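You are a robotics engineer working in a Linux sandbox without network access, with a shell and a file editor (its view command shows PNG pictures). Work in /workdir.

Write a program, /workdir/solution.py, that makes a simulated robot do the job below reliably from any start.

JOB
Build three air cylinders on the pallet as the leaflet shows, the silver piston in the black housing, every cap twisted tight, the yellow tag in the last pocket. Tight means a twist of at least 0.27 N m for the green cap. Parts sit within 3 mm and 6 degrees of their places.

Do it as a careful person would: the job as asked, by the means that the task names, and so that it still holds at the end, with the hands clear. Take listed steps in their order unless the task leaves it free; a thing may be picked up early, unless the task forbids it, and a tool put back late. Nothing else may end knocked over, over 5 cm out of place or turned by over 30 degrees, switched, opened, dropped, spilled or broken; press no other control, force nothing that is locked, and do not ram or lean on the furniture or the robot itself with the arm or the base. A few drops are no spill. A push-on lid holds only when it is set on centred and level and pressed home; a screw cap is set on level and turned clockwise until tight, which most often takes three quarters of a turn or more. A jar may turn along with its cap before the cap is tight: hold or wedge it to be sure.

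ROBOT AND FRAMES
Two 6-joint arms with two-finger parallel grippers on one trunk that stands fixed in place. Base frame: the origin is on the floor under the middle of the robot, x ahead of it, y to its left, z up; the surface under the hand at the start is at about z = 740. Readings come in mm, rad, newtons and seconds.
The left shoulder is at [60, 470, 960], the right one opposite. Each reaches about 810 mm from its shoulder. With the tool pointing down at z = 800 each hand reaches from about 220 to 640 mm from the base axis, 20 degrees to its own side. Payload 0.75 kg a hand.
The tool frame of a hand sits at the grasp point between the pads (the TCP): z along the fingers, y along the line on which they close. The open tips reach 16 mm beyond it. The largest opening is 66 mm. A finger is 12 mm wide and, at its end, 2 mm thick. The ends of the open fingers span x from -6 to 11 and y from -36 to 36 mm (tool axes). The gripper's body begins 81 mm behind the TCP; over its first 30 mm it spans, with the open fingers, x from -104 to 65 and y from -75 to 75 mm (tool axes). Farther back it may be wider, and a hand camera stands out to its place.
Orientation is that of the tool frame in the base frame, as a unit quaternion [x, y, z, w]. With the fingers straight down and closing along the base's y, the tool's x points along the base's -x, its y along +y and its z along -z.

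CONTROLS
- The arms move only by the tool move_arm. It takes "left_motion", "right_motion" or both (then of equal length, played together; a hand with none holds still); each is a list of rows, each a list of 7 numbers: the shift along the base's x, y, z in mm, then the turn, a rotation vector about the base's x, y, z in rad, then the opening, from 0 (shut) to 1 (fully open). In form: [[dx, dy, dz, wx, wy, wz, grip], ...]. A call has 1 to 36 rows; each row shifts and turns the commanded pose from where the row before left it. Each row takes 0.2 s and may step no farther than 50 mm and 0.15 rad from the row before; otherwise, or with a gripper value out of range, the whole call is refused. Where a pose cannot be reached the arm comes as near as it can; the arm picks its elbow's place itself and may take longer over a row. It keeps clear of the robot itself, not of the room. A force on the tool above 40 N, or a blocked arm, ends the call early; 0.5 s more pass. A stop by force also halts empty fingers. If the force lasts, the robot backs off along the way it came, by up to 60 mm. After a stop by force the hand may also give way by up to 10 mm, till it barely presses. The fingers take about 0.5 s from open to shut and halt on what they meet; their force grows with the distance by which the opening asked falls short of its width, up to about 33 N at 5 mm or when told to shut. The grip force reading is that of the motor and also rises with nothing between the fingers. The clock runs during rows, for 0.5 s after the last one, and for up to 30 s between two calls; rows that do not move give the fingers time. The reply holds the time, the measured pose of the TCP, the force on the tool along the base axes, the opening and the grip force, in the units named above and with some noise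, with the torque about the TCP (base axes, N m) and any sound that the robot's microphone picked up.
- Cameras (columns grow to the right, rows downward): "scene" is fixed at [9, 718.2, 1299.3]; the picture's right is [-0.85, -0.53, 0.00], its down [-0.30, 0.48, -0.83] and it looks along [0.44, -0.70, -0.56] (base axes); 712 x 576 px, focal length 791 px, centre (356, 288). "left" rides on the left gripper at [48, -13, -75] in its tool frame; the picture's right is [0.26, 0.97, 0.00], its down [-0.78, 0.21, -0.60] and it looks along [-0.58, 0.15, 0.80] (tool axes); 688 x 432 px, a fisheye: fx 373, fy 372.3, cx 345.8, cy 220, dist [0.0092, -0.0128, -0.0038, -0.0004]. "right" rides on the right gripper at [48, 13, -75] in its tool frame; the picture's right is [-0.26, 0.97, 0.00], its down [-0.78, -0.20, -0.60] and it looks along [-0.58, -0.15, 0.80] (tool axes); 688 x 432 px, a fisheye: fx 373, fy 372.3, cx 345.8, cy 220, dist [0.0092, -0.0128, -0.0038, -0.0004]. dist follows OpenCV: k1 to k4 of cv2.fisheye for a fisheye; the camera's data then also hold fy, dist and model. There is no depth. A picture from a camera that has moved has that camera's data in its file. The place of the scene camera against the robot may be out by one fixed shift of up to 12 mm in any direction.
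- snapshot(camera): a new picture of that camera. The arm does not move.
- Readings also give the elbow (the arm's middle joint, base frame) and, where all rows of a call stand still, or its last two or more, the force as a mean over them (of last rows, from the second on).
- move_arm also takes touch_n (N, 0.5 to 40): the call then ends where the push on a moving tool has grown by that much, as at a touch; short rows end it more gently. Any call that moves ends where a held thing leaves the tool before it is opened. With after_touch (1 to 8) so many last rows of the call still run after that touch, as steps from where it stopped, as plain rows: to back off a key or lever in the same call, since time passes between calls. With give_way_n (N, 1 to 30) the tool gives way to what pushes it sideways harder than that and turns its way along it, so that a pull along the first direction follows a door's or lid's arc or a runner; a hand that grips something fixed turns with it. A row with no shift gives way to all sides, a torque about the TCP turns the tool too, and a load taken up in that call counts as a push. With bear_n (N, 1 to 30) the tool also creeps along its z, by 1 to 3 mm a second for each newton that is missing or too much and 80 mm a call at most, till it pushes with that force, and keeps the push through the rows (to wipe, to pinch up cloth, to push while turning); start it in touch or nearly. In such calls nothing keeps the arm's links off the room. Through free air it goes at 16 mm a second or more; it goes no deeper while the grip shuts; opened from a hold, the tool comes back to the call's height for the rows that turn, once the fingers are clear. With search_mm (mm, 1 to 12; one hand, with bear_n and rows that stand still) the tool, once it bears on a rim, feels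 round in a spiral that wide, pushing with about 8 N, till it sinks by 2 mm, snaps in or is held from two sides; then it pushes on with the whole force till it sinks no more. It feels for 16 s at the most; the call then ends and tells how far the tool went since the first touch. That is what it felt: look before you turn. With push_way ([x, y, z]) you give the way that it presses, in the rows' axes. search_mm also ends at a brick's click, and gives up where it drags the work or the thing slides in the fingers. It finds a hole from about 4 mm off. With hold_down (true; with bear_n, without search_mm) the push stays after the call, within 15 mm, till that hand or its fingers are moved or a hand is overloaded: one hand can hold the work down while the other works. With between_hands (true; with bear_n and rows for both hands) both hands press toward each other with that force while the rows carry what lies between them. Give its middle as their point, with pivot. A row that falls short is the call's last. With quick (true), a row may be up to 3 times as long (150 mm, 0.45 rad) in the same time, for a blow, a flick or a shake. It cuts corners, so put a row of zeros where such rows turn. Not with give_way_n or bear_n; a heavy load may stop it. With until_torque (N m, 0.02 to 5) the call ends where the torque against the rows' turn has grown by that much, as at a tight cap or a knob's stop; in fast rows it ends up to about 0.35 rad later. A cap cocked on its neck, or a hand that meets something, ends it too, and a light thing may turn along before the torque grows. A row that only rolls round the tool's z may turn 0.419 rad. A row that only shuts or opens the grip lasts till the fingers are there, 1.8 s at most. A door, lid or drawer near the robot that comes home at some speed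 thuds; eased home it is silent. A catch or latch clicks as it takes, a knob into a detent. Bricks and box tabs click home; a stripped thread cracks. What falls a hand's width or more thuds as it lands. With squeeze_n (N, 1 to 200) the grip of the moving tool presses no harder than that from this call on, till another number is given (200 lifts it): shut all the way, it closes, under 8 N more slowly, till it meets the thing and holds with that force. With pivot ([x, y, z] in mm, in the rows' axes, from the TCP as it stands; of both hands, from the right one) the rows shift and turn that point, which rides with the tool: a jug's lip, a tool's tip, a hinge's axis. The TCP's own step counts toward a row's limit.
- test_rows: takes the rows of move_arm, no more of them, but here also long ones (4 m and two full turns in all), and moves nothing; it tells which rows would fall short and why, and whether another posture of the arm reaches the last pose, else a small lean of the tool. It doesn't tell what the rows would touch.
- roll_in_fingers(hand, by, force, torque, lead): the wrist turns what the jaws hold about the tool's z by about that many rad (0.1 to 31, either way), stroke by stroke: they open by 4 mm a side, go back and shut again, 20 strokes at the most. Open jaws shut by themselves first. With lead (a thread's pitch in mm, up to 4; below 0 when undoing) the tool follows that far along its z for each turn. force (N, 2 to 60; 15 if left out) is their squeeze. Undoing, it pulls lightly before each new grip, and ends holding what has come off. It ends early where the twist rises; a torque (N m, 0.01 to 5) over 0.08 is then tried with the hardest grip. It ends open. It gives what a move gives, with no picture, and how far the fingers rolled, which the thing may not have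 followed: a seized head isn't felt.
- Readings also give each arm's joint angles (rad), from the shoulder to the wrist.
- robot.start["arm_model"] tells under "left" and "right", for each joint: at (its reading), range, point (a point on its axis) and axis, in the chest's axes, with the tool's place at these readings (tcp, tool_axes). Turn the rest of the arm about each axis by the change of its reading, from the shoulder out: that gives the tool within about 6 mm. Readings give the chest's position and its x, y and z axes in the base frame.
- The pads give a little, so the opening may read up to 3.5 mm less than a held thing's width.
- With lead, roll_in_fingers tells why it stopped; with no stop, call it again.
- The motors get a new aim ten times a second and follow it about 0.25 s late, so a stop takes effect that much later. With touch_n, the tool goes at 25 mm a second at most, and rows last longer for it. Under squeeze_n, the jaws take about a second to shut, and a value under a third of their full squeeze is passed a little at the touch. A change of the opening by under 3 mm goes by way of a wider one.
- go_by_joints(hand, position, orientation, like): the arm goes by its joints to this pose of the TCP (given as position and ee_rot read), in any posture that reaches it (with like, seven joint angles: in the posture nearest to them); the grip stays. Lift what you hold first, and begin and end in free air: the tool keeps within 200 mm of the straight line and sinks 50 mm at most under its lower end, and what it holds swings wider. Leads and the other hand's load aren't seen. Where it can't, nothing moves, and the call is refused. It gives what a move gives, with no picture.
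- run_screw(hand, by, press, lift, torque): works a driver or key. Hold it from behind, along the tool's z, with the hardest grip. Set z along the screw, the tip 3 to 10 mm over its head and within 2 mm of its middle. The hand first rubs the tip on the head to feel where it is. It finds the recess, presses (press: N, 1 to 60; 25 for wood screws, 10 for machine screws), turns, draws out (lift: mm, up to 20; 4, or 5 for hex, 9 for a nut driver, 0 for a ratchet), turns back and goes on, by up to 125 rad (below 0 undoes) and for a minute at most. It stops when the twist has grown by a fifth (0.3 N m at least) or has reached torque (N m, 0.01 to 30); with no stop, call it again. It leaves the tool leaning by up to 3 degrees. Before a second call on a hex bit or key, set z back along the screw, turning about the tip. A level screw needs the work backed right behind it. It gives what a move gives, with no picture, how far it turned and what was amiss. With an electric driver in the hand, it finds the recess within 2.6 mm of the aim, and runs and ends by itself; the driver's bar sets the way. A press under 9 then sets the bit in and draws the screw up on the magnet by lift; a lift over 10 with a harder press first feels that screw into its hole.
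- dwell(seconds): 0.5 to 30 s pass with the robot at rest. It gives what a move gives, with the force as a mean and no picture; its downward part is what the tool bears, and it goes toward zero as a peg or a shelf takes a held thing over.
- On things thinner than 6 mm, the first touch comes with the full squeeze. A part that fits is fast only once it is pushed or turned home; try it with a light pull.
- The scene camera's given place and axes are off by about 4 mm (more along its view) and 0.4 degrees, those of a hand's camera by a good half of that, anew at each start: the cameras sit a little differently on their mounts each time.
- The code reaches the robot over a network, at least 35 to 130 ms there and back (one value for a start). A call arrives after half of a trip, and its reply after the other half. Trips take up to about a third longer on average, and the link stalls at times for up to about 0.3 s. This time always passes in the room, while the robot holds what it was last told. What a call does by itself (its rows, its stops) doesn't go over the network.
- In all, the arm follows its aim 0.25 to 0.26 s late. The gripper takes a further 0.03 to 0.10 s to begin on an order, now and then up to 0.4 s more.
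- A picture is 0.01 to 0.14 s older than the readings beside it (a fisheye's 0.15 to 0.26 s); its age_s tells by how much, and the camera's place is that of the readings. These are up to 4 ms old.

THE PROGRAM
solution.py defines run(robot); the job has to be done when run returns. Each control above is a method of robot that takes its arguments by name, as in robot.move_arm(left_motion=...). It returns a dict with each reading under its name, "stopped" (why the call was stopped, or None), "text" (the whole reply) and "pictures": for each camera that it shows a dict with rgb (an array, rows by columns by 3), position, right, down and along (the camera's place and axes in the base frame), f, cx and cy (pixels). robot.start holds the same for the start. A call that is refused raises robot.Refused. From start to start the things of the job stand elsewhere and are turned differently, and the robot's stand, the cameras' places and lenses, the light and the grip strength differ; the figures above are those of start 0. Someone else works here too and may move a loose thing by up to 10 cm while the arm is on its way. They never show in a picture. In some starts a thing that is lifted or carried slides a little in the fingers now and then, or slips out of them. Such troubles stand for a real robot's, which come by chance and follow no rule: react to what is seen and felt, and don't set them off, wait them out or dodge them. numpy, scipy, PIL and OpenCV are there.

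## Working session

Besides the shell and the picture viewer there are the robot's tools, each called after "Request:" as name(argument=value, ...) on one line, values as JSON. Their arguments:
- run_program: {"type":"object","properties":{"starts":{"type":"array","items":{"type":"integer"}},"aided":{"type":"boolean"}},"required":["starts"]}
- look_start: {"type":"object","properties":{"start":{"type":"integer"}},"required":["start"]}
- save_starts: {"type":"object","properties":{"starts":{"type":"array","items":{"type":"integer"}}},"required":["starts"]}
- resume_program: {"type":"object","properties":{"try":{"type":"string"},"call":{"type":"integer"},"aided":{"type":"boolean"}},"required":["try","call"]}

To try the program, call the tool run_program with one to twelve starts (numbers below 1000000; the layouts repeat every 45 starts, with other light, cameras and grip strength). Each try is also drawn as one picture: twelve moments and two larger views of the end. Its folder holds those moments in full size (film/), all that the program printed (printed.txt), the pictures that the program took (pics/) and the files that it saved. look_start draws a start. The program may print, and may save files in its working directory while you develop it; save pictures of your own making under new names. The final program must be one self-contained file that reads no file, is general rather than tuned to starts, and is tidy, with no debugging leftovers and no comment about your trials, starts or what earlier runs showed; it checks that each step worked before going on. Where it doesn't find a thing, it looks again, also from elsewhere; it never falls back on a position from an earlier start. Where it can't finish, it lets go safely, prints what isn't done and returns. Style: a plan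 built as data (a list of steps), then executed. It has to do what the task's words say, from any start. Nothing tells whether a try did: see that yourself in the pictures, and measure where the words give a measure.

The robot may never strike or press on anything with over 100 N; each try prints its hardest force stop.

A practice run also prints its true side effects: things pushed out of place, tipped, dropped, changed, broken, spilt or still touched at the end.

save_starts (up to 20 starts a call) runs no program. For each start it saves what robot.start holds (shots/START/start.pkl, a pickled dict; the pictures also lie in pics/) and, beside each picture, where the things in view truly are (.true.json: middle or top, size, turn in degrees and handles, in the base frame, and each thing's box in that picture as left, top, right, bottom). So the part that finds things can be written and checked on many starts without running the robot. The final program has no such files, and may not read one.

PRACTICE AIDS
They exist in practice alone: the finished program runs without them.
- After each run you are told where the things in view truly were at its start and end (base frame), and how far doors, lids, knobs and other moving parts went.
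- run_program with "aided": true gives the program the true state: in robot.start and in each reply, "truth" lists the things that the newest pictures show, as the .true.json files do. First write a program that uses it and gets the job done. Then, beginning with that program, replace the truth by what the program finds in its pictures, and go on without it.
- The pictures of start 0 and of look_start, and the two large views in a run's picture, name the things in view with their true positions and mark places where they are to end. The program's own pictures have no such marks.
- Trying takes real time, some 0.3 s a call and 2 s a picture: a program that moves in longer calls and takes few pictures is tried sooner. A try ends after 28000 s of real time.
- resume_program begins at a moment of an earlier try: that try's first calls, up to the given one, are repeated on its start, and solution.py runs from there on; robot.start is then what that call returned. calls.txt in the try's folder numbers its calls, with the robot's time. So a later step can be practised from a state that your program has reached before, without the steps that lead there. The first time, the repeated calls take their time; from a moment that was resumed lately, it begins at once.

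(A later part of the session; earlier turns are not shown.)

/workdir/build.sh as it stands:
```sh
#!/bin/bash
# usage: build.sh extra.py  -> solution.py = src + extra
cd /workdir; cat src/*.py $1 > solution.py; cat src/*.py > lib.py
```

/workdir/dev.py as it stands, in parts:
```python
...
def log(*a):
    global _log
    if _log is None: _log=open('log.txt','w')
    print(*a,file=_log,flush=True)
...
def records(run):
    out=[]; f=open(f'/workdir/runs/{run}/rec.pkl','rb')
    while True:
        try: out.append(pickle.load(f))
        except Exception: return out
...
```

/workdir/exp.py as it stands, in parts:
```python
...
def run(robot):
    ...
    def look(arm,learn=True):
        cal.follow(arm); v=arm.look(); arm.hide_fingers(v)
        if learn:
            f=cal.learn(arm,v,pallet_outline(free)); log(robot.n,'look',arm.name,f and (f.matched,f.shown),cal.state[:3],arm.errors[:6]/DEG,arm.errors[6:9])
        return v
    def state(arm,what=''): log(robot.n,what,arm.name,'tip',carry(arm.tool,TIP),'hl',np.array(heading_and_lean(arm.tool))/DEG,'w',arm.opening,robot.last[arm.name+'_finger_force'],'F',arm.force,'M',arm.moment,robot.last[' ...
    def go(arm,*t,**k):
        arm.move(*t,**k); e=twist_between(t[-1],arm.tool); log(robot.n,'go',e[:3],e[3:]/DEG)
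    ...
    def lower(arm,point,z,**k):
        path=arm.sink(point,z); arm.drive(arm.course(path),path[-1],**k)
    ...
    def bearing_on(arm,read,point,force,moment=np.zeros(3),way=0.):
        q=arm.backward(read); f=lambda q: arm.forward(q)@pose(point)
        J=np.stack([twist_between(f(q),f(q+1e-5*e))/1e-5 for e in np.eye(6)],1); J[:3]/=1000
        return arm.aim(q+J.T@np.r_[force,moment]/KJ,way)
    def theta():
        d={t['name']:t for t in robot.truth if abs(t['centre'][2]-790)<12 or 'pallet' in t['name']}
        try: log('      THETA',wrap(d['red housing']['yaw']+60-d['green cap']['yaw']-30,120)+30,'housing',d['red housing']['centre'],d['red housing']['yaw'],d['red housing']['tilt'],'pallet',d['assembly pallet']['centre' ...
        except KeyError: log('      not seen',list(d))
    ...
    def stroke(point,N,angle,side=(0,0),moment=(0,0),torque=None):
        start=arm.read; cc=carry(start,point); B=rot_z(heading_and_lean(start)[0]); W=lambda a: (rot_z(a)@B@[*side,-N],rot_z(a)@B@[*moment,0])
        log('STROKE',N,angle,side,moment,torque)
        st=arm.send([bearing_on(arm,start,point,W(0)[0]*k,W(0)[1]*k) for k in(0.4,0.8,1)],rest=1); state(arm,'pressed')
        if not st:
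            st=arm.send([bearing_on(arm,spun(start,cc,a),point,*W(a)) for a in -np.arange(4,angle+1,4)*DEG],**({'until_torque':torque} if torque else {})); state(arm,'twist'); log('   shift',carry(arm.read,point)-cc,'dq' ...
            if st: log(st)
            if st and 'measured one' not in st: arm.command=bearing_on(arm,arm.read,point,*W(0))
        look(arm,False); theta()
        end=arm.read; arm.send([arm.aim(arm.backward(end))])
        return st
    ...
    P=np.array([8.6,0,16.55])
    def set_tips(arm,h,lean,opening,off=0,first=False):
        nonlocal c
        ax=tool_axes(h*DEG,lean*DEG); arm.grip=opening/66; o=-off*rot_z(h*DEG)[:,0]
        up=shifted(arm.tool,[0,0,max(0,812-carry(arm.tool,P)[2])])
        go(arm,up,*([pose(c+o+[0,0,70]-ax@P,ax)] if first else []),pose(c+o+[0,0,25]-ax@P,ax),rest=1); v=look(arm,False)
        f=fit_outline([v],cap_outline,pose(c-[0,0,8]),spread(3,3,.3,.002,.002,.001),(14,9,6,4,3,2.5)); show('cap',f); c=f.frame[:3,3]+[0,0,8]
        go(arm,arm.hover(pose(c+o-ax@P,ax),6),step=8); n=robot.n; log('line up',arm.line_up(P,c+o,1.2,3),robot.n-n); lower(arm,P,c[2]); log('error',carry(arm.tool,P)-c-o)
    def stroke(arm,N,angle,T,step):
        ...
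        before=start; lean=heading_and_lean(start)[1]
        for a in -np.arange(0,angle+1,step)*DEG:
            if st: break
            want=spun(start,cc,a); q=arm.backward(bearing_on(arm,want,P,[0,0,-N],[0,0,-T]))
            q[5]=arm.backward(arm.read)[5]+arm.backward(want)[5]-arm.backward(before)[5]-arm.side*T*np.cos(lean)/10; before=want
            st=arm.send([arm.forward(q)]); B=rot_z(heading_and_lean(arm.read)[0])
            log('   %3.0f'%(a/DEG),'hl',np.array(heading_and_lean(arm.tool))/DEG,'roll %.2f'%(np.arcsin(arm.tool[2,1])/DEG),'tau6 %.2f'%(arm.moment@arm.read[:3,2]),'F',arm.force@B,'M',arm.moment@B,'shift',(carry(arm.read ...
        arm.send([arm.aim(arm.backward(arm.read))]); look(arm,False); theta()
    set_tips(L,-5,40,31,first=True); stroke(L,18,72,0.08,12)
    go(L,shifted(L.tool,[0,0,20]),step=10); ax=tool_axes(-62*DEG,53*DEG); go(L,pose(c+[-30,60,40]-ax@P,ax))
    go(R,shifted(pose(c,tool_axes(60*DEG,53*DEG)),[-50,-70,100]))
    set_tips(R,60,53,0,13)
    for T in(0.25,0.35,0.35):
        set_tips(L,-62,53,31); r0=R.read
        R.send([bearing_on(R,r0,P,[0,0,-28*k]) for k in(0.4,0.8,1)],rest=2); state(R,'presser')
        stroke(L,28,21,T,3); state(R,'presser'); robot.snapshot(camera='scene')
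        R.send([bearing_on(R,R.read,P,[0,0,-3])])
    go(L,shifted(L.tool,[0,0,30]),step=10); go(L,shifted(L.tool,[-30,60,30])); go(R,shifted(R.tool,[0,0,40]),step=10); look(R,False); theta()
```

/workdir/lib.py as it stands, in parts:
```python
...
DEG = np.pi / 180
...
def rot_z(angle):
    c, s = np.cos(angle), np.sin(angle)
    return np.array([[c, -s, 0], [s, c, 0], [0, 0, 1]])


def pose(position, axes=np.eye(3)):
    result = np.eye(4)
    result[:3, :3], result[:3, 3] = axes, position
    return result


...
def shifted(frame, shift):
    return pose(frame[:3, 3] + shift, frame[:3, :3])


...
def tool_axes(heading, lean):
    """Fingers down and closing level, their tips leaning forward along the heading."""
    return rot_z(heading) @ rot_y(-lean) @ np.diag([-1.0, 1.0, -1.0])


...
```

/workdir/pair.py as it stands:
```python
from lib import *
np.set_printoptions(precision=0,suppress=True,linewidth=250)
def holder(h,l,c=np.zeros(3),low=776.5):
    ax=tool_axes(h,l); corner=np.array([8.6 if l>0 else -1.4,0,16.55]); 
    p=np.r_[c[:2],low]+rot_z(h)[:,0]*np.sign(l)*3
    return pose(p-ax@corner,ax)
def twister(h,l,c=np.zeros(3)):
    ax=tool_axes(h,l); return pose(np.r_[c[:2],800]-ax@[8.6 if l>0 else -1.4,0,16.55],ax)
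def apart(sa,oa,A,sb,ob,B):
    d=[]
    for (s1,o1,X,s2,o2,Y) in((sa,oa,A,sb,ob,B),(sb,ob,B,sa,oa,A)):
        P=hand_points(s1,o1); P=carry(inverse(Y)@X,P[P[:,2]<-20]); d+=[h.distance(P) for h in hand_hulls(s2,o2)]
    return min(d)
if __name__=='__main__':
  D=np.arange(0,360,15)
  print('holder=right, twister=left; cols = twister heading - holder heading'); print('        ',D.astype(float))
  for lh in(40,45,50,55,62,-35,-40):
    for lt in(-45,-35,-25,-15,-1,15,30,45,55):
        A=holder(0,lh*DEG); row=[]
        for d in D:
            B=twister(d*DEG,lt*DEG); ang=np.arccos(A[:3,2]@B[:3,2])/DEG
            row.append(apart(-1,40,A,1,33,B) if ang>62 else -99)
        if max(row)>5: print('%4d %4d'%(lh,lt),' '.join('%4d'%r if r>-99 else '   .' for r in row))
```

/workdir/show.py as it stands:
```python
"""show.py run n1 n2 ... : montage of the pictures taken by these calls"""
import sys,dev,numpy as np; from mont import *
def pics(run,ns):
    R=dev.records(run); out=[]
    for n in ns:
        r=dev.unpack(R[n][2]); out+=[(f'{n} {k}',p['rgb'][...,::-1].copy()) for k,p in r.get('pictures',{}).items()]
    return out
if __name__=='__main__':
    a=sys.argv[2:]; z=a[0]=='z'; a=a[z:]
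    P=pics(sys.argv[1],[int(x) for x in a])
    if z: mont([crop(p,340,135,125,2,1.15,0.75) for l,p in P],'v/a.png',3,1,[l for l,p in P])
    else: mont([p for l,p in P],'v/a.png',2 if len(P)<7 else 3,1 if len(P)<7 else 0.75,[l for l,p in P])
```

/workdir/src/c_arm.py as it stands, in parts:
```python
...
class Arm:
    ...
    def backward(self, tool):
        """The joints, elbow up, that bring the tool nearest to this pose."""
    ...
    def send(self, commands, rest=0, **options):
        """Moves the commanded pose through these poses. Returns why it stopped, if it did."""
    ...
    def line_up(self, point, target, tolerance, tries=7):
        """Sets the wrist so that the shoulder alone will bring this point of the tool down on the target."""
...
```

```bash
cd /workdir && sed -n '/^N 71/,$p' runs/023_start11/log.txt | grep -v ' go ' | cut -c1-210
```

```text
N 71
cap [466.54  69.38 791.96] tilt 0.0 74 76
line up True 1
error [ 0.78 -1.8   3.59]
STROKE 18 72 0.08 12
77 pressed left tip [469.93  68.57 805.35] hl [-4.84 40.09] w 31.6 0.0 F [ 2.  -0.2 15.7] M [-0.01 -0.11 -0.14] None
     0 hl [-5.02 39.86] roll -0.13 tau6 0.07 F [-2.34  4.08 16.9 ] M [-0.12 -0.16 -0.19] shift [-1.57  1.29 -2.35] dq [ 3. 19. 10. 16.  0.  7.] 
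   -12 hl [-16.91  40.26] roll 0.18 tau6 -0.16 F [ 3.39 -3.32 15.3 ] M [0.07 0.02 0.27] shift [-1.3   0.2  -2.32] dq [ -2.  15.  14.  22.  -6. -20.] 
   -24 hl [-29.18  40.29] roll 0.16 tau6 -0.00 F [ 0.79 -2.55 14.4 ] M [0.15 0.02 0.13] shift [-1.77 -0.37 -2.31] dq [ -3.  17.   9.  38.   4. -30.] 
   -36 hl [-41.5   39.84] roll -0.15 tau6 0.12 F [ 6.59 -2.8  15.3 ] M [ 0.14  0.11 -0.04] shift [-1.24  0.21 -1.42] dq [ -1.  19.  10.  56.  20. -33.] 
   -48 hl [-53.09  40.07] roll -1.50 tau6 0.14 F [-4.3   0.09 16.3 ] M [ 0.36 -0.19  0.12] shift [-3.5   2.26 -2.22] dq [ 4. 23.  1. -3. 22. 25.] 
   -60 hl [-65.77  40.23] roll -0.75 tau6 0.06 F [-5.79 -2.89 17.7 ] M [ 0.29 -0.02  0.16] shift [-5.1   1.09 -3.34] dq [  2.  25.  -8. -24.  24.  23.] 
   -72 hl [-78.87  40.28] roll -0.14 tau6 -0.21 F [-5.67 -5.   16.7 ] M [ 0.08 -0.15  0.35] shift [-4.61  0.39 -4.25] dq [  3.  22.  -5. -31.  17.  14.] 
      THETA 54.0 housing [466.0, 69.0, 783.0] 11.0 0 pallet [430.0, 10.0, 757.0] -90.0
cap [467.41  68.94 791.81] tilt 0.0 72 76
line up True 1
error [0.11 1.96 2.46]
cap [466.31  67.12 792.32] tilt 0.1 65 76
line up False 3
error [-2.92 -5.88  2.51]
102 presser right tip [468.22  57.41 804.72] hl [58.22 53.15] w 0.1 25.7 F [-3.1 -5.1 28.2] M [0.33 0.01 0.02] None
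STROKE 28 21 0.25 3
103 pressed left tip [461.46  56.74 805.17] hl [-67.79  56.51] w 31.5 0.1 F [-4.9  5.  31.1] M [-0.26 -0.59  0.01] None
     0 hl [-69.02  56.29] roll 1.98 tau6 0.29 F [-6.28 -1.9  32.2 ] M [ 0.46 -0.47  0.14] shift [-0.61  0.13 -2.34] dq [  3.  41.  29. -11. -25.  16.] 
    -3 hl [-73.18  55.72] roll 4.42 tau6 0.31 F [-8.9  -6.43 32.6 ] M [ 0.54 -0.12  0.22] shift [-2.52 -1.3  -2.89] dq [ -3.  49.  16. -30. -10.  44.] 
    -6 hl [-77.82  55.46] roll 6.66 tau6 0.21 F [-8.15 -6.66 32.5 ] M [ 0.48 -0.13  0.31] shift [-3.39 -1.53 -3.58] dq [ -3.  50.  12. -32.  -7.  34.] 
    -9 hl [-82.46  55.08] roll 8.96 tau6 0.21 F [-9.46 -6.96 33.5 ] M [ 0.53 -0.09  0.37] shift [-4.3  -0.77 -4.36] dq [ -2.  51.  10. -30.  -2.  31.] 
   -12 hl [-87.25  54.8 ] roll 10.92 tau6 0.24 F [-10.61  -9.15  32.8 ] M [ 0.56 -0.12  0.34] shift [-5.38 -0.68 -5.12] dq [  1.  50.  10. -24.  -5.  26.] 
   -15 hl [-91.84  54.27] roll 13.01 tau6 0.21 F [-10.1  -11.18  34.1 ] M [ 0.56 -0.14  0.37] shift [-6.28  0.02 -5.8 ] dq [  2.  51.  10. -20.   1.  26.] 
   -18 hl [-95.57  54.19] roll 14.23 tau6 0.12 F [ -9.6  -12.34  33.4 ] M [ 0.5  -0.14  0.44] shift [-7.33  0.03 -6.25] dq [  3.  52.   4. -32.   4.  21.] 
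   -21 hl [-100.25   53.56] roll 15.91 tau6 0.14 F [ -9.66 -13.18  34.8 ] M [ 0.53 -0.15  0.41] shift [-7.99 -0.24 -6.63] dq [  3.  53.   4. -22.   7.  16.] 
      THETA 55.0 housing [466.0, 68.0, 783.0] 9.0 1 pallet [430.0, 10.0, 757.0] -90.0
113 presser right tip [468.39  57.5  804.78] hl [58.41 53.09] w 0.1 25.3 F [-2.8 -5.4 26.5] M [0.29 0.02 0.12] None
cap [466.18  66.69 792.49] tilt 0.0 62 76
line up True 1
error [ 1.16 -0.26  1.39]
121 presser right tip [468.2   57.14 804.98] hl [58.54 52.7 ] w 0.1 25.8 F [-2.6 -4.8 26.5] M [ 0.12 -0.1   0.06] None
STROKE 28 21 0.35 3
122 pressed left tip [468.15  63.99 805.26] hl [-60.53  52.3 ] w 31.7 0.6 F [-2.3  0.2 26.9] M [-0.38 -0.14  0.03] None
     0 hl [-61.33  52.25] roll 0.72 tau6 -0.27 F [-1.03 -1.49 27.9 ] M [-0.13 -0.08  0.26] shift [-0.6  -1.29 -1.04] dq [  2.  44.  23. -28. -26. -13.] 
    -3 hl [-66.79  51.47] roll 3.75 tau6 0.19 F [-7.13 -5.02 28.6 ] M [ 0.42 -0.1   0.21] shift [-1.55 -5.56 -2.21] dq [ -9.  50.  15. -29.  -9.  37.] 
    -6 hl [-71.88  51.33] roll 6.27 tau6 0.16 F [-7.91 -6.27 29.3 ] M [ 0.44 -0.08  0.27] shift [-2.03 -5.24 -2.97] dq [ -7.  50.  10. -36.  -8.  40.] 
    -9 hl [-77.27  50.95] roll 8.91 tau6 0.15 F [-7.13 -7.23 28.6 ] M [ 0.43 -0.13  0.27] shift [-1.73 -5.03 -3.73] dq [ -7.  49.  11. -29.  -5.  29.] 
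   -12 hl [-82.12  50.87] roll 11.07 tau6 0.13 F [-5.6  -7.12 26.9 ] M [ 0.4  -0.05  0.27] shift [-1.75 -4.53 -4.55] dq [ -6.  47.   9. -40.  -5.  36.] 
   -15 hl [-87.53  50.63] roll 13.65 tau6 0.16 F [-4.77 -6.72 27.7 ] M [ 0.44 -0.14  0.24] shift [-0.82 -4.57 -5.24] dq [ -7.  45.   9. -44.  -5.  40.] 
   -18 hl [-93.71  49.77] roll 16.21 tau6 0.26 F [-2.47 -7.69 27.5 ] M [ 0.51 -0.02  0.19] shift [-0.39 -4.79 -5.98] dq [ -7.  44.  14. -17.  -6.  19.] 
   -21 hl [-97.91  49.86] roll 17.75 tau6 0.10 F [-2.58 -9.46 26.4 ] M [ 0.46 -0.16  0.32] shift [-0.06 -5.07 -6.36] dq [ -7.  44.   7. -40.  -6.  31.] 
      THETA 56.0 housing [466.0, 68.0, 783.0] 9.0 1 pallet [430.0, 10.0, 757.0] -90.0
132 presser right tip [469.31  56.82 804.89] hl [58.35 52.76] w 0.1 25.4 F [-2.6 -3.6 27.5] M [ 0.2  -0.09  0.02] None
cap [467.13  66.52 792.47] tilt 0.0 71 76
line up True 1
error [ 1.07 -0.2   1.69]
140 presser right tip [469.19  55.17 804.9 ] hl [58.5  52.39] w 0.1 25.5 F [-4.2 -5.3 26.6] M [ 0.24 -0.04 -0.12] None
STROKE 28 21 0.35 3
141 pressed left tip [469.66  63.8  805.25] hl [-61.56  52.99] w 31.7 0.0 F [-2.2  0.7 28.2] M [-0.2  -0.17 -0.12] None
     0 hl [-62.18  52.99] roll 0.68 tau6 -0.01 F [ 0.71 -0.37 27.7 ] M [-0.12 -0.24 -0.14] shift [-0.05 -0.26 -1.36] dq [  5.  41.  29. -12. -27. -11.] 
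    -3 hl [-67.16  52.34] roll 2.57 tau6 0.19 F [-6.63 -5.25 29.  ] M [ 0.42 -0.11  0.22] shift [-1.63 -5.18 -2.13] dq [ -3.  48.  19.  -5. -20.  11.] 
    -6 hl [-71.59  52.28] roll 4.53 tau6 0.21 F [-7.81 -7.43 29.1 ] M [ 0.44 -0.11  0.2 ] shift [-2.24 -5.05 -2.8 ] dq [ -3.  49.  13. -23. -18.  35.] 
    -9 hl [-76.89  51.91] roll 7.19 tau6 0.22 F [-7.57 -7.09 28.2 ] M [ 0.48 -0.1   0.24] shift [-1.43 -4.19 -3.48] dq [ -3.  46.  18. -12. -14.  26.] 
   -12 hl [-81.63  51.43] roll 9.29 tau6 0.21 F [-5.83 -6.84 27.7 ] M [ 0.51 -0.08  0.28] shift [-1.93 -4.76 -4.17] dq [ -5.  48.  14. -13.  -8.  23.] 
   -15 hl [-86.22  51.2 ] roll 11.07 tau6 0.16 F [-4.83 -8.32 27.3 ] M [ 0.48 -0.09  0.3 ] shift [-1.59 -4.63 -4.62] dq [ -5.  48.  14. -16.  -6.  20.] 
   -18 hl [-90.39  51.23] roll 12.56 tau6 0.15 F [-3.61 -8.14 28.3 ] M [ 0.43 -0.16  0.26] shift [-1.63 -4.42 -4.95] dq [ -4.  47.  10. -31.  -7.  24.] 
   -21 hl [-95.69  50.72] roll 14.36 tau6 0.17 F [-4.18 -9.18 28.  ] M [ 0.46 -0.17  0.24] shift [-0.53 -4.79 -5.61] dq [ -5.  45.  16. -17. -10.  11.] 
      THETA 56.0 housing [467.0, 68.0, 783.0] 8.0 1 pallet [430.0, 9.0, 757.0] -90.0
151 presser right tip [469.59  55.28 805.11] hl [58.69 52.34] w 0.1 25.5 F [-2.9 -4.5 26.3] M [ 0.2  -0.05  0.04] None
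      THETA 56.0 housing [467.0, 68.0, 783.0] 7.0 0 pallet [431.0, 9.0, 757.0] -90.0
```

```bash
cd /workdir && grep snapshot runs/023_start11/calls.txt | tail -12 | tr '\n' ';'; python3 - <<'E'
import dev
for i,(n,k,r) in enumerate(dev.records('023_start11')):
    if i>85 and n=='snapshot': print(i,k)
E
python3 show.py 023_start11 117 132 133 136 151 152
```

```text
86 108.4 s snapshot;91 116.1 s snapshot;96 122.4 s snapshot;113 141.6 s snapshot;114 141.8 s snapshot;117 145.4 s snapshot;132 160.4 s snapshot;133 160.5 s snapshot;136 164.6 s snapshot;151 179.8 s snapshot;152 179.9 s snapshot;157 185.9 s snapshot;86 {'camera': 'left'}
91 {'camera': 'right'}
96 {'camera': 'left'}
113 {'camera': 'left'}
114 {'camera': 'scene'}
117 {'camera': 'left'}
132 {'camera': 'left'}
133 {'camera': 'scene'}
136 {'camera': 'left'}
151 {'camera': 'left'}
152 {'camera': 'scene'}
157 {'camera': 'right'}
```

View /workdir/v/a.png

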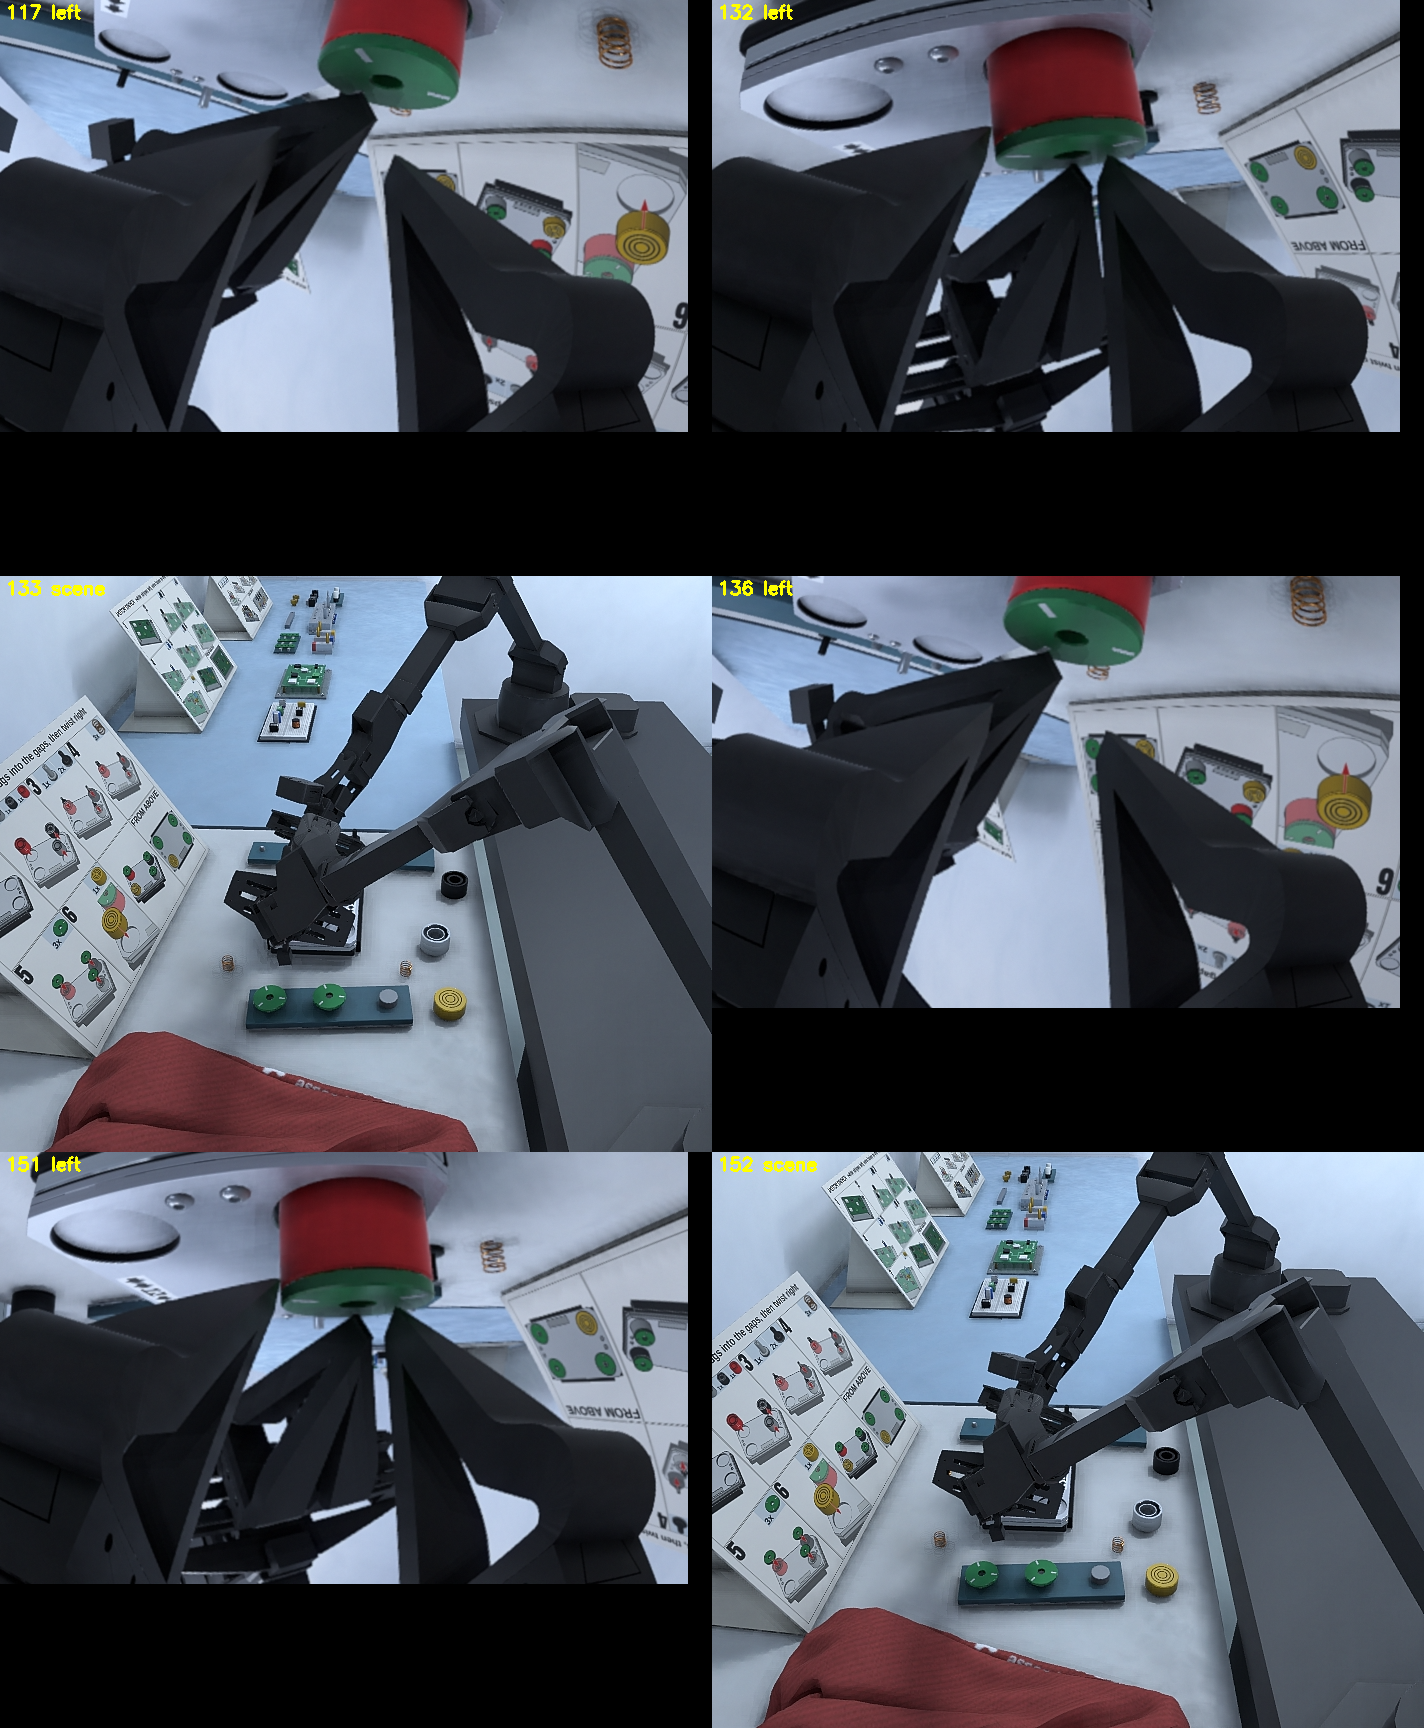

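```bash
cd /workdir && sed -i 's/P\[P\[:,2\]<-20\]/P/' pair.py && cat > pair3.py <<'E'
from pair import *
def presser(h,l,o):
    ax=tool_axes(h,l); return pose(np.r_[o,800]-ax@[8.6 if l>0 else -1.4,0,16.55],ax)
if __name__=='__main__':
  D=np.arange(90,181,10)
  print('presser=right heading 0, twister=left heading -d'); print('              ',' '.join('%4d'%d for d in D))
  for lh,lt in((53,53),(53,48),(60,45),(45,55)):
    for o in((-13,0),(-7,0),(0,0),(0,-7),(-6,-6),(-6,-11),(0,-12),(6,0),(5,-6)):
        A=presser(0,lh*DEG,o); row=[apart(-1,0,A,1,31,twister(-d*DEG,lt*DEG)) for d in D]
        print('%2d %2d %-8s'%(lh,lt,o),' '.join('%4d'%r for r in row))
E
python3 pair3.py
```

```text
presser=right heading 0, twister=left heading -d
                 90  100  110  120  130  140  150  160  170  180
53 53 (-13, 0)   -6   -5   -3   -2    0    2    4    5    7   10
53 53 (-7, 0)    -8   -6   -5   -3   -1    0    3    4    6    8
53 53 (0, 0)    -10   -7   -6   -4   -3    0    1    3    5    6
53 53 (0, -7)    -8   -4   -2    0    1    3    3    2    1    1
53 53 (-6, -6)   -7   -4   -2    0    3    5    6    5    4    4
53 53 (-6, -11)   -4    0    2    5    6    4    3    2    1    0
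53 53 (0, -12)   -3    0    1    2    1    0    0    0   -1   -3
53 53 (6, 0)    -12   -8   -6   -5   -3   -1    0    1    3    4
53 53 (5, -6)    -7   -4   -3   -1    0    1    1    1    0    0
53 48 (-13, 0)   -6   -5   -3   -2    0    2    3    5    7   10
53 48 (-7, 0)    -8   -7   -5   -4   -2    0    3    4    6    8
53 48 (0, 0)    -11   -8   -6   -5   -3   -1    0    3    5    5
53 48 (0, -7)    -9   -4   -2    0    1    3    3    2    1    0
53 48 (-6, -6)   -9   -4   -2    0    2    4    6    5    4    3
53 48 (-6, -11)   -5   -1    1    4    6    4    3    1    0    0
53 48 (0, -12)   -7   -1    0    2    1    0    0    0   -2   -3
53 48 (6, 0)    -13  -11   -7   -6   -4   -2    0    1    3    4
53 48 (5, -6)   -10   -5   -3   -2    0    1    1    1    0    0
60 45 (-13, 0)   -6   -5   -3   -2    0    2    4    6    7   10
60 45 (-7, 0)    -5   -6   -5   -4   -2    0    3    4    6    8
60 45 (0, 0)     -8   -6   -6   -5   -4   -1    0    3    4    6
60 45 (0, -7)    -7   -6   -3   -1    1    3    4    3    2    1
60 45 (-6, -6)   -7   -5   -3    0    2    4    6    6    5    4
60 45 (-6, -11)   -3   -1    1    4    6    5    4    2    1    0
60 45 (0, -12)   -4   -2    0    2    2    1    0    0   -1   -3
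60 45 (6, 0)    -11  -10   -7   -6   -5   -3    0    1    3    4
60 45 (5, -6)   -10   -7   -5   -3    0    1    2    2    1    0
45 55 (-13, 0)   -7   -4   -3   -2    0    2    4    5    7    9
45 55 (-7, 0)    -8   -6   -4   -3   -1    0    3    5    6    7
45 55 (0, 0)    -10   -6   -5   -4   -1    0    1    3    5    5
45 55 (0, -7)    -6   -2   -1    1    2    3    2    2    1    0
45 55 (-6, -6)   -6   -3   -1    0    3    5    5    5    4    3
45 55 (-6, -11)   -3    0    2    4    5    4    2    1    0    0
45 55 (0, -12)   -2    0    2    2    1    0   -1   -1   -2   -3
45 55 (6, 0)    -12   -7   -5   -3   -2    0    0    2    3    4
45 55 (5, -6)    -8   -3   -2    0    0    0    0    0    0    0
```

```bash
cd /workdir && cat > pair4.py <<'E'
from pair3 import *
# twister fixed at heading 0; presser heading +d, tip at o in the twister's frame
for op,back in((31,0),(30,3),(28,4)):
  B=shifted(twister(0,50*DEG),[-back,0,0])
  for d0 in(115,125,135,150,170):
    best=max((min(apart(-1,0,presser(d*DEG,53*DEG,o),1,op,B) for d in(d0,d0+10,d0+20)),o) for o in [(np.round(r*np.cos(a),1),np.round(r*np.sin(a),1)) for r in(14,) for a in np.arange(-10,41,10)*DEG])
    print(op,back,d0,best)
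E
python3 pair4.py
```

```text
31 0 115 (np.float64(4.630273263981795), (np.float64(14.0), np.float64(0.0)))
31 0 125 (np.float64(6.960367488278169), (np.float64(14.0), np.float64(0.0)))
31 0 135 (np.float64(7.303647232583411), (np.float64(14.0), np.float64(0.0)))
31 0 150 (np.float64(9.048559118648711), (np.float64(14.0), np.float64(0.0)))
31 0 170 (np.float64(9.71307233560806), (np.float64(14.0), np.float64(0.0)))
30 3 115 (np.float64(7.272881234127903), (np.float64(14.0), np.float64(0.0)))
30 3 125 (np.float64(8.594278190285504), (np.float64(14.0), np.float64(0.0)))
30 3 135 (np.float64(8.640064361888474), (np.float64(14.0), np.float64(0.0)))
30 3 150 (np.float64(9.009589294460657), (np.float64(13.8), np.float64(-2.4)))
30 3 170 (np.float64(10.276632245969786), (np.float64(14.0), np.float64(0.0)))
28 4 115 (np.float64(8.153750557510008), (np.float64(14.0), np.float64(0.0)))
28 4 125 (np.float64(8.298891395680714), (np.float64(14.0), np.float64(0.0)))
28 4 135 (np.float64(8.829675046734366), (np.float64(13.8), np.float64(-2.4)))
28 4 150 (np.float64(8.572825818414199), (np.float64(14.0), np.float64(0.0)))
28 4 170 (np.float64(9.462918801133775), (np.float64(14.0), np.float64(0.0)))
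```

```bash
cd /workdir && python3 - <<'E'
s=open('exp.py').read()
s=s.replace("def set_tips(arm,h,lean,opening,off=0,first=False):","def set_tips(arm,h,lean,opening,o=np.zeros(3),first=False,look_again=True):").replace("; o=-off*rot_z(h*DEG)[:,0]","")
s=s.replace("n=robot.n; log('line up',arm.line_up(P,c+o,1.2,3),robot.n-n)","n=robot.n; log('line up',arm.line_up(P,c+o,1.0,4),robot.n-n)")
i=s.index("    set_tips(R,60,53,0,13)")
s=s[:i]+'''    for T in(0.25,0.35,0.35):
        fw=rot_z(-66*DEG)[:,0]
        set_tips(R,58,53,0,14*fw); set_tips(L,-66,53,30,-3*fw); r0=R.read
        R.send([bearing_on(R,r0,P,[0,0,-28*k]) for k in(0.4,0.8,1)],rest=2); state(R,'presser')
        stroke(L,28,21,T,3); state(R,'presser')
        R.send([bearing_on(R,R.read,P,[0,0,-3])]); go(L,shifted(L.tool,[0,0,20]),step=10); go(L,shifted(L.tool,[-20,50,10]))
    go(R,shifted(R.tool,[0,0,40]),step=10); look(R,False); theta()
'''
open('exp.py','w').write(s)
E
./build.sh exp.py
```

```text
(no output)
```

Request:
resume_program(try="017_start11", call=71, aided=true)

```text
start 11: the program ran to its end; ended at 213 s after 104 calls; force stops 0; side effects: none; picture: runs/024_start11/film.png
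truly, at the start (base frame, mm): assembly pallet middle [430.0, 10.0, 757.0], turned -90.0 degrees; red housing middle [329.0, -8.0, 752.0], turned 13.0 degrees; black piston middle [387.0, -200.0, 750.0], turned 124.0 degrees; bronze spring middle [541.0, 112.0, 748.0], turned 105.0 degrees; black housing middle [229.0, -65.0, 752.0], turned -88.0 degrees; silver piston middle [456.0, -130.0, 764.0], turned 48.0 degrees; bronze spring middle [562.0, -35.0, 748.0], turned 103.0 degrees; silver housing middle [265.0, 58.0, 752.0], turned -74.0 degrees; black piston middle [525.0, -48.0, 750.0], turned -96.0 degrees; bronze spring middle [306.0, 112.0, 748.0], turned 174.0 degrees; yellow data tag middle [253.0, 171.0, 749.0], turned -92.0 degrees; green cap middle [329.0, 176.0, 765.0], turned -86.0 degrees; green cap middle [401.0, 181.0, 765.0], turned -86.0 degrees; green cap middle [473.0, 187.0, 765.0], turned -86.0 degrees; cap holder middle [401.0, 181.0, 752.0], turned -86.0 degrees; red t-shirt middle [483.0, 368.0, 764.0]
truly, at the end (base frame, mm): assembly pallet middle [431.0, 10.0, 757.0], turned -90.0 degrees; red housing middle [467.0, 69.0, 783.0], turned 17.0 degrees; bronze spring middle [541.0, 112.0, 748.0], turned 105.0 degrees; black housing middle [229.0, -65.0, 752.0], turned -88.0 degrees; silver piston middle [456.0, -130.0, 764.0], turned 48.0 degrees; bronze spring middle [562.0, -35.0, 748.0], turned 103.0 degrees; silver housing middle [265.0, 58.0, 752.0], turned -74.0 degrees; black piston middle [525.0, -48.0, 750.0], turned -96.0 degrees; bronze spring middle [306.0, 112.0, 748.0], turned 174.0 degrees; yellow data tag middle [253.0, 171.0, 749.0], turned -92.0 degrees; green cap middle [467.0, 69.0, 796.0], turned -99.0 degrees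; green cap middle [401.0, 181.0, 765.0], turned -86.0 degrees; green cap middle [473.0, 187.0, 765.0], turned -86.0 degrees; cap holder middle [401.0, 181.0, 752.0], turned -86.0 degrees; piston holder middle [406.0, -139.0, 750.0], turned -92.0 degrees; leaflet middle [740.0, 48.0, 873.0], turned -95.0 degrees
```

```bash
cd /workdir && sed -n '/^N 71/,$p' runs/024_start11/log.txt | grep -v ' go ' | cut -c1-210
```

```text
N 71
cap [466.41  69.59 792.16] tilt 0.0 73 76
line up True 1
error [ 0.75 -1.16  1.89]
STROKE 18 72 0.08 12
77 pressed left tip [470.78  68.53 805.27] hl [-4.88 40.25] w 31.6 0.2 F [ 4.2 -4.1 16.8] M [ 0.19 -0.1   0.08] None
     0 hl [-4.88 40.25] roll -0.40 tau6 0.07 F [ 0.44 -1.36 18.5 ] M [ 0.09 -0.1  -0.01] shift [-0.43  0.47 -0.92] dq [ 3. 20.  9. 30.  3. -7.] 
   -12 hl [-16.15  40.26] roll -0.10 tau6 -0.14 F [ 3.56 -3.4  17.3 ] M [0.1  0.03 0.27] shift [-0.31 -0.18 -0.91] dq [ -3.  14.  20.  18. -13. -12.] 
   -24 hl [-28.99  40.3 ] roll -0.03 tau6 0.07 F [ 1.96 -2.8  14.4 ] M [0.2  0.03 0.08] shift [-0.65 -1.09 -0.8 ] dq [ -3.  18.  13.  29.   3. -17.] 
   -36 hl [-41.26  39.84] roll -0.23 tau6 0.12 F [ 3.98 -2.48 17.2 ] M [0.18 0.03 0.  ] shift [-0.23 -0.42 -0.01] dq [ -3.  20.  14.  61.  17. -47.] 
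   -48 hl [-52.8   40.03] roll -1.77 tau6 0.18 F [-7.9   0.32 18.9 ] M [ 0.43 -0.1   0.13] shift [-2.18  1.89 -0.72] dq [ 3. 23.  6.  8. 18. 17.] 
   -60 hl [-65.3   40.38] roll -1.40 tau6 0.10 F [-7.5  -3.16 18.8 ] M [ 0.32 -0.04  0.14] shift [-3.91  0.7  -1.82] dq [  3.  25.  -4. -32.  18.  34.] 
   -72 hl [-78.26  40.1 ] roll -0.35 tau6 -0.17 F [-4.62 -5.07 17.8 ] M [ 0.09 -0.18  0.29] shift [-3.71  0.86 -2.45] dq [  1.  24.  -1. -20.  17.  -3.] 
      THETA 57.0 housing [466.0, 69.0, 783.0] 16.0 0 pallet [430.0, 10.0, 757.0] -90.0
cap [467.21  69.16 792.01] tilt 0.1 73 76
line up True 3
error [-0.16  0.86  1.54]
cap [466.31  67.56 792.38] tilt 0.0 67 76
line up True 0
error [0.15 0.65 1.5 ]
101 presser right tip [473.29  59.43 805.02] hl [61.72 52.5 ] w 0.1 25.8 F [-3.1 -4.4 26.1] M [ 0.23 -0.03 -0.14] None
STROKE 28 21 0.25 3
102 pressed left tip [466.69  67.92 805.25] hl [-66.21  52.32] w 30.5 0.1 F [ 1.9 -1.4 27. ] M [-0.33  0.   -0.17] None
     0 hl [-66.33  52.28] roll 0.75 tau6 -0.38 F [-1.53 -1.52 27.9 ] M [-0.36 -0.28  0.15] shift [ 0.32  0.01 -1.14] dq [ -1.  42.  24. -52. -15.  -6.] 
    -3 hl [-70.19  52.02] roll 1.54 tau6 -0.39 F [-6.95 -6.97 29.5 ] M [-0.3  -0.16  0.24] shift [-0.58 -3.87 -0.87] dq [ -7.  49.  12. -57.  -9.   2.] 
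    -6 hl [-75.98  51.1 ] roll 4.59 tau6 0.16 F [-5.94 -7.39 28.4 ] M [ 0.41 -0.13  0.23] shift [-0.68 -4.09 -2.54] dq [-10.  49.  16. -24.   0.  20.] 
    -9 hl [-80.62  50.97] roll 6.42 tau6 0.16 F [-6.33 -7.79 29.1 ] M [ 0.45 -0.16  0.28] shift [-1.4  -4.29 -3.21] dq [ -8.  50.  11. -31.  -1.  33.] 
   -12 hl [-85.18  50.83] roll 8.20 tau6 0.15 F [-6.05 -7.74 29.  ] M [ 0.44 -0.18  0.27] shift [-1.57 -3.38 -3.58] dq [ -6.  49.  12. -32.  -1.  25.] 
   -15 hl [-90.23  50.52] roll 10.36 tau6 0.34 F [-3.35 -7.42 29.2 ] M [ 0.49 -0.02  0.05] shift [-1.47 -2.68 -4.33] dq [ -6.  46.  14. -29.  -1.  31.] 
   -18 hl [-94.51  50.25] roll 11.88 tau6 0.16 F [-4.39 -8.79 29.5 ] M [ 0.47 -0.16  0.28] shift [-1.04 -2.73 -4.79] dq [ -7.  47.  12. -34.   3.  20.] 
   -21 hl [-99.    50.05] roll 13.57 tau6 0.14 F [-1.7  -8.89 28.6 ] M [ 0.5  -0.25  0.3 ] shift [-1.36 -2.74 -5.22] dq [ -7.  48.   8. -40.   4.  28.] 
      THETA 56.0 housing [466.0, 69.0, 783.0] 16.0 1 pallet [430.0, 10.0, 757.0] -90.0
112 presser right tip [473.68  59.13 805.01] hl [61.72 52.5 ] w 0.1 25.9 F [-3.3 -5.5 26. ] M [ 0.23 -0.09  0.01] None
cap [467.78  68.74 792.21] tilt 0.1 73 76
line up False 4
error [ 0.71 -0.53  0.76]
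cap [466.95  67.03 792.12] tilt 0.0 66 76
line up True 0
error [ 0.76 -0.6   1.91]
128 presser right tip [476.14  57.08 804.97] hl [58.55 53.05] w 0.1 25.9 F [-0.3 -1.4 24. ] M [ 0.13 -0.16 -0.03] None
STROKE 28 21 0.35 3
129 pressed left tip [467.31  66.49 805.25] hl [-66.2   53.05] w 30.7 0.1 F [-2.6  2.1 27.2] M [-0.51  0.09  0.02] None
     0 hl [-66.5   53.08] roll 0.60 tau6 -0.07 F [-0.66 -0.26 29.6 ] M [-0.13 -0.12 -0.06] shift [-0.22 -0.39 -1.15] dq [  5.  42.  26. -28. -25. -13.] 
    -3 hl [-71.71  52.38] roll 2.99 tau6 0.14 F [-6.92 -6.05 29.4 ] M [ 0.37 -0.15  0.23] shift [-1.8  -4.25 -2.22] dq [ -2.  48.  16. -21. -16.  22.] 
    -6 hl [-76.92  52.01] roll 5.62 tau6 0.22 F [-7.71 -7.26 29.2 ] M [ 0.48 -0.11  0.23] shift [-2.06 -3.95 -2.82] dq [ -2.  48.  16. -15. -13.  30.] 
    -9 hl [-81.48  51.73] roll 7.46 tau6 0.13 F [-6.04 -8.11 29.  ] M [ 0.41 -0.14  0.29] shift [-1.03 -3.74 -3.41] dq [ -4.  46.  19. -14.  -9.  14.] 
   -12 hl [-85.75  51.61] roll 9.31 tau6 0.14 F [-4.95 -7.57 28.4 ] M [ 0.43 -0.14  0.29] shift [-1.34 -3.96 -4.16] dq [ -5.  47.  12. -32.  -4.  32.] 
   -15 hl [-90.94  51.21] roll 11.38 tau6 0.14 F [-4.93 -8.5  28.1 ] M [ 0.45 -0.17  0.3 ] shift [-1.47 -3.71 -4.42] dq [ -3.  47.  15. -21.  -7.  19.] 
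   -18 hl [-95.14  50.9 ] roll 13.32 tau6 0.13 F [-2.57 -7.97 28.2 ] M [ 0.46 -0.17  0.31] shift [-1.57 -3.89 -4.95] dq [ -6.  50.   6. -36.   4.  29.] 
   -21 hl [-100.4    50.93] roll 15.34 tau6 0.15 F [-1.18 -8.36 27.6 ] M [ 0.48 -0.17  0.3 ] shift [-0.97 -4.08 -5.83] dq [ -4.  45.   8. -41.  -6.  35.] 
      THETA 56.0 housing [466.0, 69.0, 784.0] 16.0 2 pallet [430.0, 10.0, 757.0] -90.0
139 presser right tip [476.54  55.73 804.84] hl [58.36 52.97] w 0.1 25.2 F [-2.  -3.1 27. ] M [0.3  0.05 0.28] None
cap [467.39  68.6  791.92] tilt 0.1 73 76
line up False 4
error [0.3  0.45 1.39]
cap [466.89  67.06 792.27] tilt 0.0 69 76
line up False 4
error [-0.24 -1.92  1.6 ]
159 presser right tip [476.83  58.04 805.  ] hl [57.29 52.77] w 0.1 25.9 F [-2.2 -4.8 21. ] M [ 0.12 -0.03 -0.1 ] None
STROKE 28 21 0.35 3
160 pressed left tip [465.94  65.62 805.4 ] hl [-66.23  53.24] w 30.3 0.1 F [-2.2  0.3 27.5] M [-0.5  -0.01  0.  ] None
     0 hl [-66.28  53.16] roll 0.11 tau6 -0.11 F [-3.23 -1.65 28.6 ] M [-0.1  -0.28  0.05] shift [-1.03 -0.6  -0.88] dq [  4.  45.  24. -20. -22. -15.] 
    -3 hl [-70.95  52.42] roll 2.51 tau6 0.15 F [-6.98 -6.81 29.1 ] M [ 0.41 -0.13  0.27] shift [-2.9  -3.82 -1.76] dq [ -4.  53.  11. -26.  -7.  28.] 
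    -6 hl [-75.84  52.23] roll 4.63 tau6 0.15 F [-6.08 -6.22 30.2 ] M [ 0.44 -0.1   0.3 ] shift [-3.14 -3.62 -2.56] dq [ -2.  52.  11. -23.  -7.  24.] 
    -9 hl [-80.58  52.04] roll 6.65 tau6 0.18 F [-6.73 -7.72 29.1 ] M [ 0.43 -0.15  0.24] shift [-3.18 -3.32 -3.13] dq [ -1.  51.  11. -24.  -7.  23.] 
   -12 hl [-85.57  51.89] roll 8.69 tau6 0.20 F [-5.35 -8.63 28.9 ] M [ 0.49 -0.19  0.26] shift [-2.61 -2.94 -3.59] dq [ -0.  48.  15. -20. -10.  22.] 
   -15 hl [-89.57  51.6 ] roll 10.58 tau6 0.10 F [-3.83 -8.18 28.3 ] M [ 0.39 -0.18  0.29] shift [-2.63 -3.06 -4.25] dq [ -4.  51.   7. -37.   2.  27.] 
   -18 hl [-94.76  51.11] roll 12.54 tau6 0.15 F [-4.58 -8.53 28.3 ] M [ 0.46 -0.18  0.28] shift [-2.35 -3.16 -4.71] dq [ -4.  50.  11. -26.   0.  16.] 
   -21 hl [-99.57  50.95] roll 14.15 tau6 0.15 F [-2.66 -9.29 29.  ] M [ 0.49 -0.18  0.3 ] shift [-1.56 -3.3  -5.24] dq [ -4.  47.  13. -26.  -4.  19.] 
      THETA 56.0 housing [467.0, 69.0, 783.0] 17.0 1 pallet [431.0, 10.0, 757.0] -90.0
170 presser right tip [477.84  57.22 805.1 ] hl [57.06 52.77] w 0.1 25.4 F [-2.7 -3.6 27.5] M [ 0.21 -0.1   0.06] None
      THETA 56.0 housing [467.0, 69.0, 783.0] 17.0 0 pallet [431.0, 10.0, 757.0] -90.0
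```

```bash
cd /workdir && cp exp.py exp24.py && python3 - <<'E'
s=open('exp.py').read()
i=s.index("    set_tips(L,-5,40,31,first=True)")
s=s[:i].replace("look(arm,False); theta()\n","pass\n")+'''    go(L,shifted(L.tool,[0,0,40]),step=10); c=np.array([415,15,775.]); L.grip=30/66
    for h,lean in((-66,53),(-66,45),(-66,35),(-66,20),(-36,53),(-36,20),(-90,53)):
        ax=tool_axes(h*DEG,lean*DEG); log('=====',h,lean,L.backward(pose(c-ax@P,ax)))
        go(L,shifted(L.tool,[0,0,8]),pose(c+[0,0,15]-ax@P,ax),rest=1); lower(L,P,775); stroke(L,28,15,0.35,3)
'''
open('exp.py','w').write(s)
E
./build.sh exp.py
```

```text
(no output)
```

Request:
resume_program(try="017_start11", call=71, aided=true)

```text
start 11: the program ran to its end; ended at 170 s after 71 calls; force stops 0; side effects: none; picture: runs/025_start11/film.png
truly, at the start (base frame, mm): assembly pallet middle [430.0, 10.0, 757.0], turned -90.0 degrees; red housing middle [329.0, -8.0, 752.0], turned 13.0 degrees; black piston middle [387.0, -200.0, 750.0], turned 124.0 degrees; bronze spring middle [541.0, 112.0, 748.0], turned 105.0 degrees; black housing middle [229.0, -65.0, 752.0], turned -88.0 degrees; silver piston middle [456.0, -130.0, 764.0], turned 48.0 degrees; bronze spring middle [562.0, -35.0, 748.0], turned 103.0 degrees; silver housing middle [265.0, 58.0, 752.0], turned -74.0 degrees; black piston middle [525.0, -48.0, 750.0], turned -96.0 degrees; bronze spring middle [306.0, 112.0, 748.0], turned 174.0 degrees; yellow data tag middle [253.0, 171.0, 749.0], turned -92.0 degrees; green cap middle [329.0, 176.0, 765.0], turned -86.0 degrees; green cap middle [401.0, 181.0, 765.0], turned -86.0 degrees; green cap middle [473.0, 187.0, 765.0], turned -86.0 degrees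; cap holder middle [401.0, 181.0, 752.0], turned -86.0 degrees; red t-shirt middle [483.0, 368.0, 764.0]
truly, at the end (base frame, mm): assembly pallet middle [424.0, 17.0, 757.0], turned -92.0 degrees; red housing middle [461.0, 74.0, 783.0], turned 26.0 degrees; black piston middle [387.0, -200.0, 750.0], turned 124.0 degrees; bronze spring middle [541.0, 112.0, 748.0], turned 105.0 degrees; black housing middle [229.0, -65.0, 752.0], turned -88.0 degrees; silver piston middle [456.0, -130.0, 764.0], turned 48.0 degrees; bronze spring middle [562.0, -35.0, 748.0], turned 103.0 degrees; silver housing middle [265.0, 58.0, 752.0], turned -74.0 degrees; black piston middle [525.0, -48.0, 750.0], turned -96.0 degrees; bronze spring middle [306.0, 112.0, 748.0], turned 174.0 degrees; yellow data tag middle [253.0, 171.0, 749.0], turned -92.0 degrees; green cap middle [461.0, 75.0, 796.0], turned -35.0 degrees; green cap middle [401.0, 181.0, 765.0], turned -86.0 degrees; green cap middle [473.0, 187.0, 765.0], turned -86.0 degrees; cap holder middle [401.0, 181.0, 752.0], turned -86.0 degrees; piston holder middle [406.0, -139.0, 750.0], turned -92.0 degrees
```

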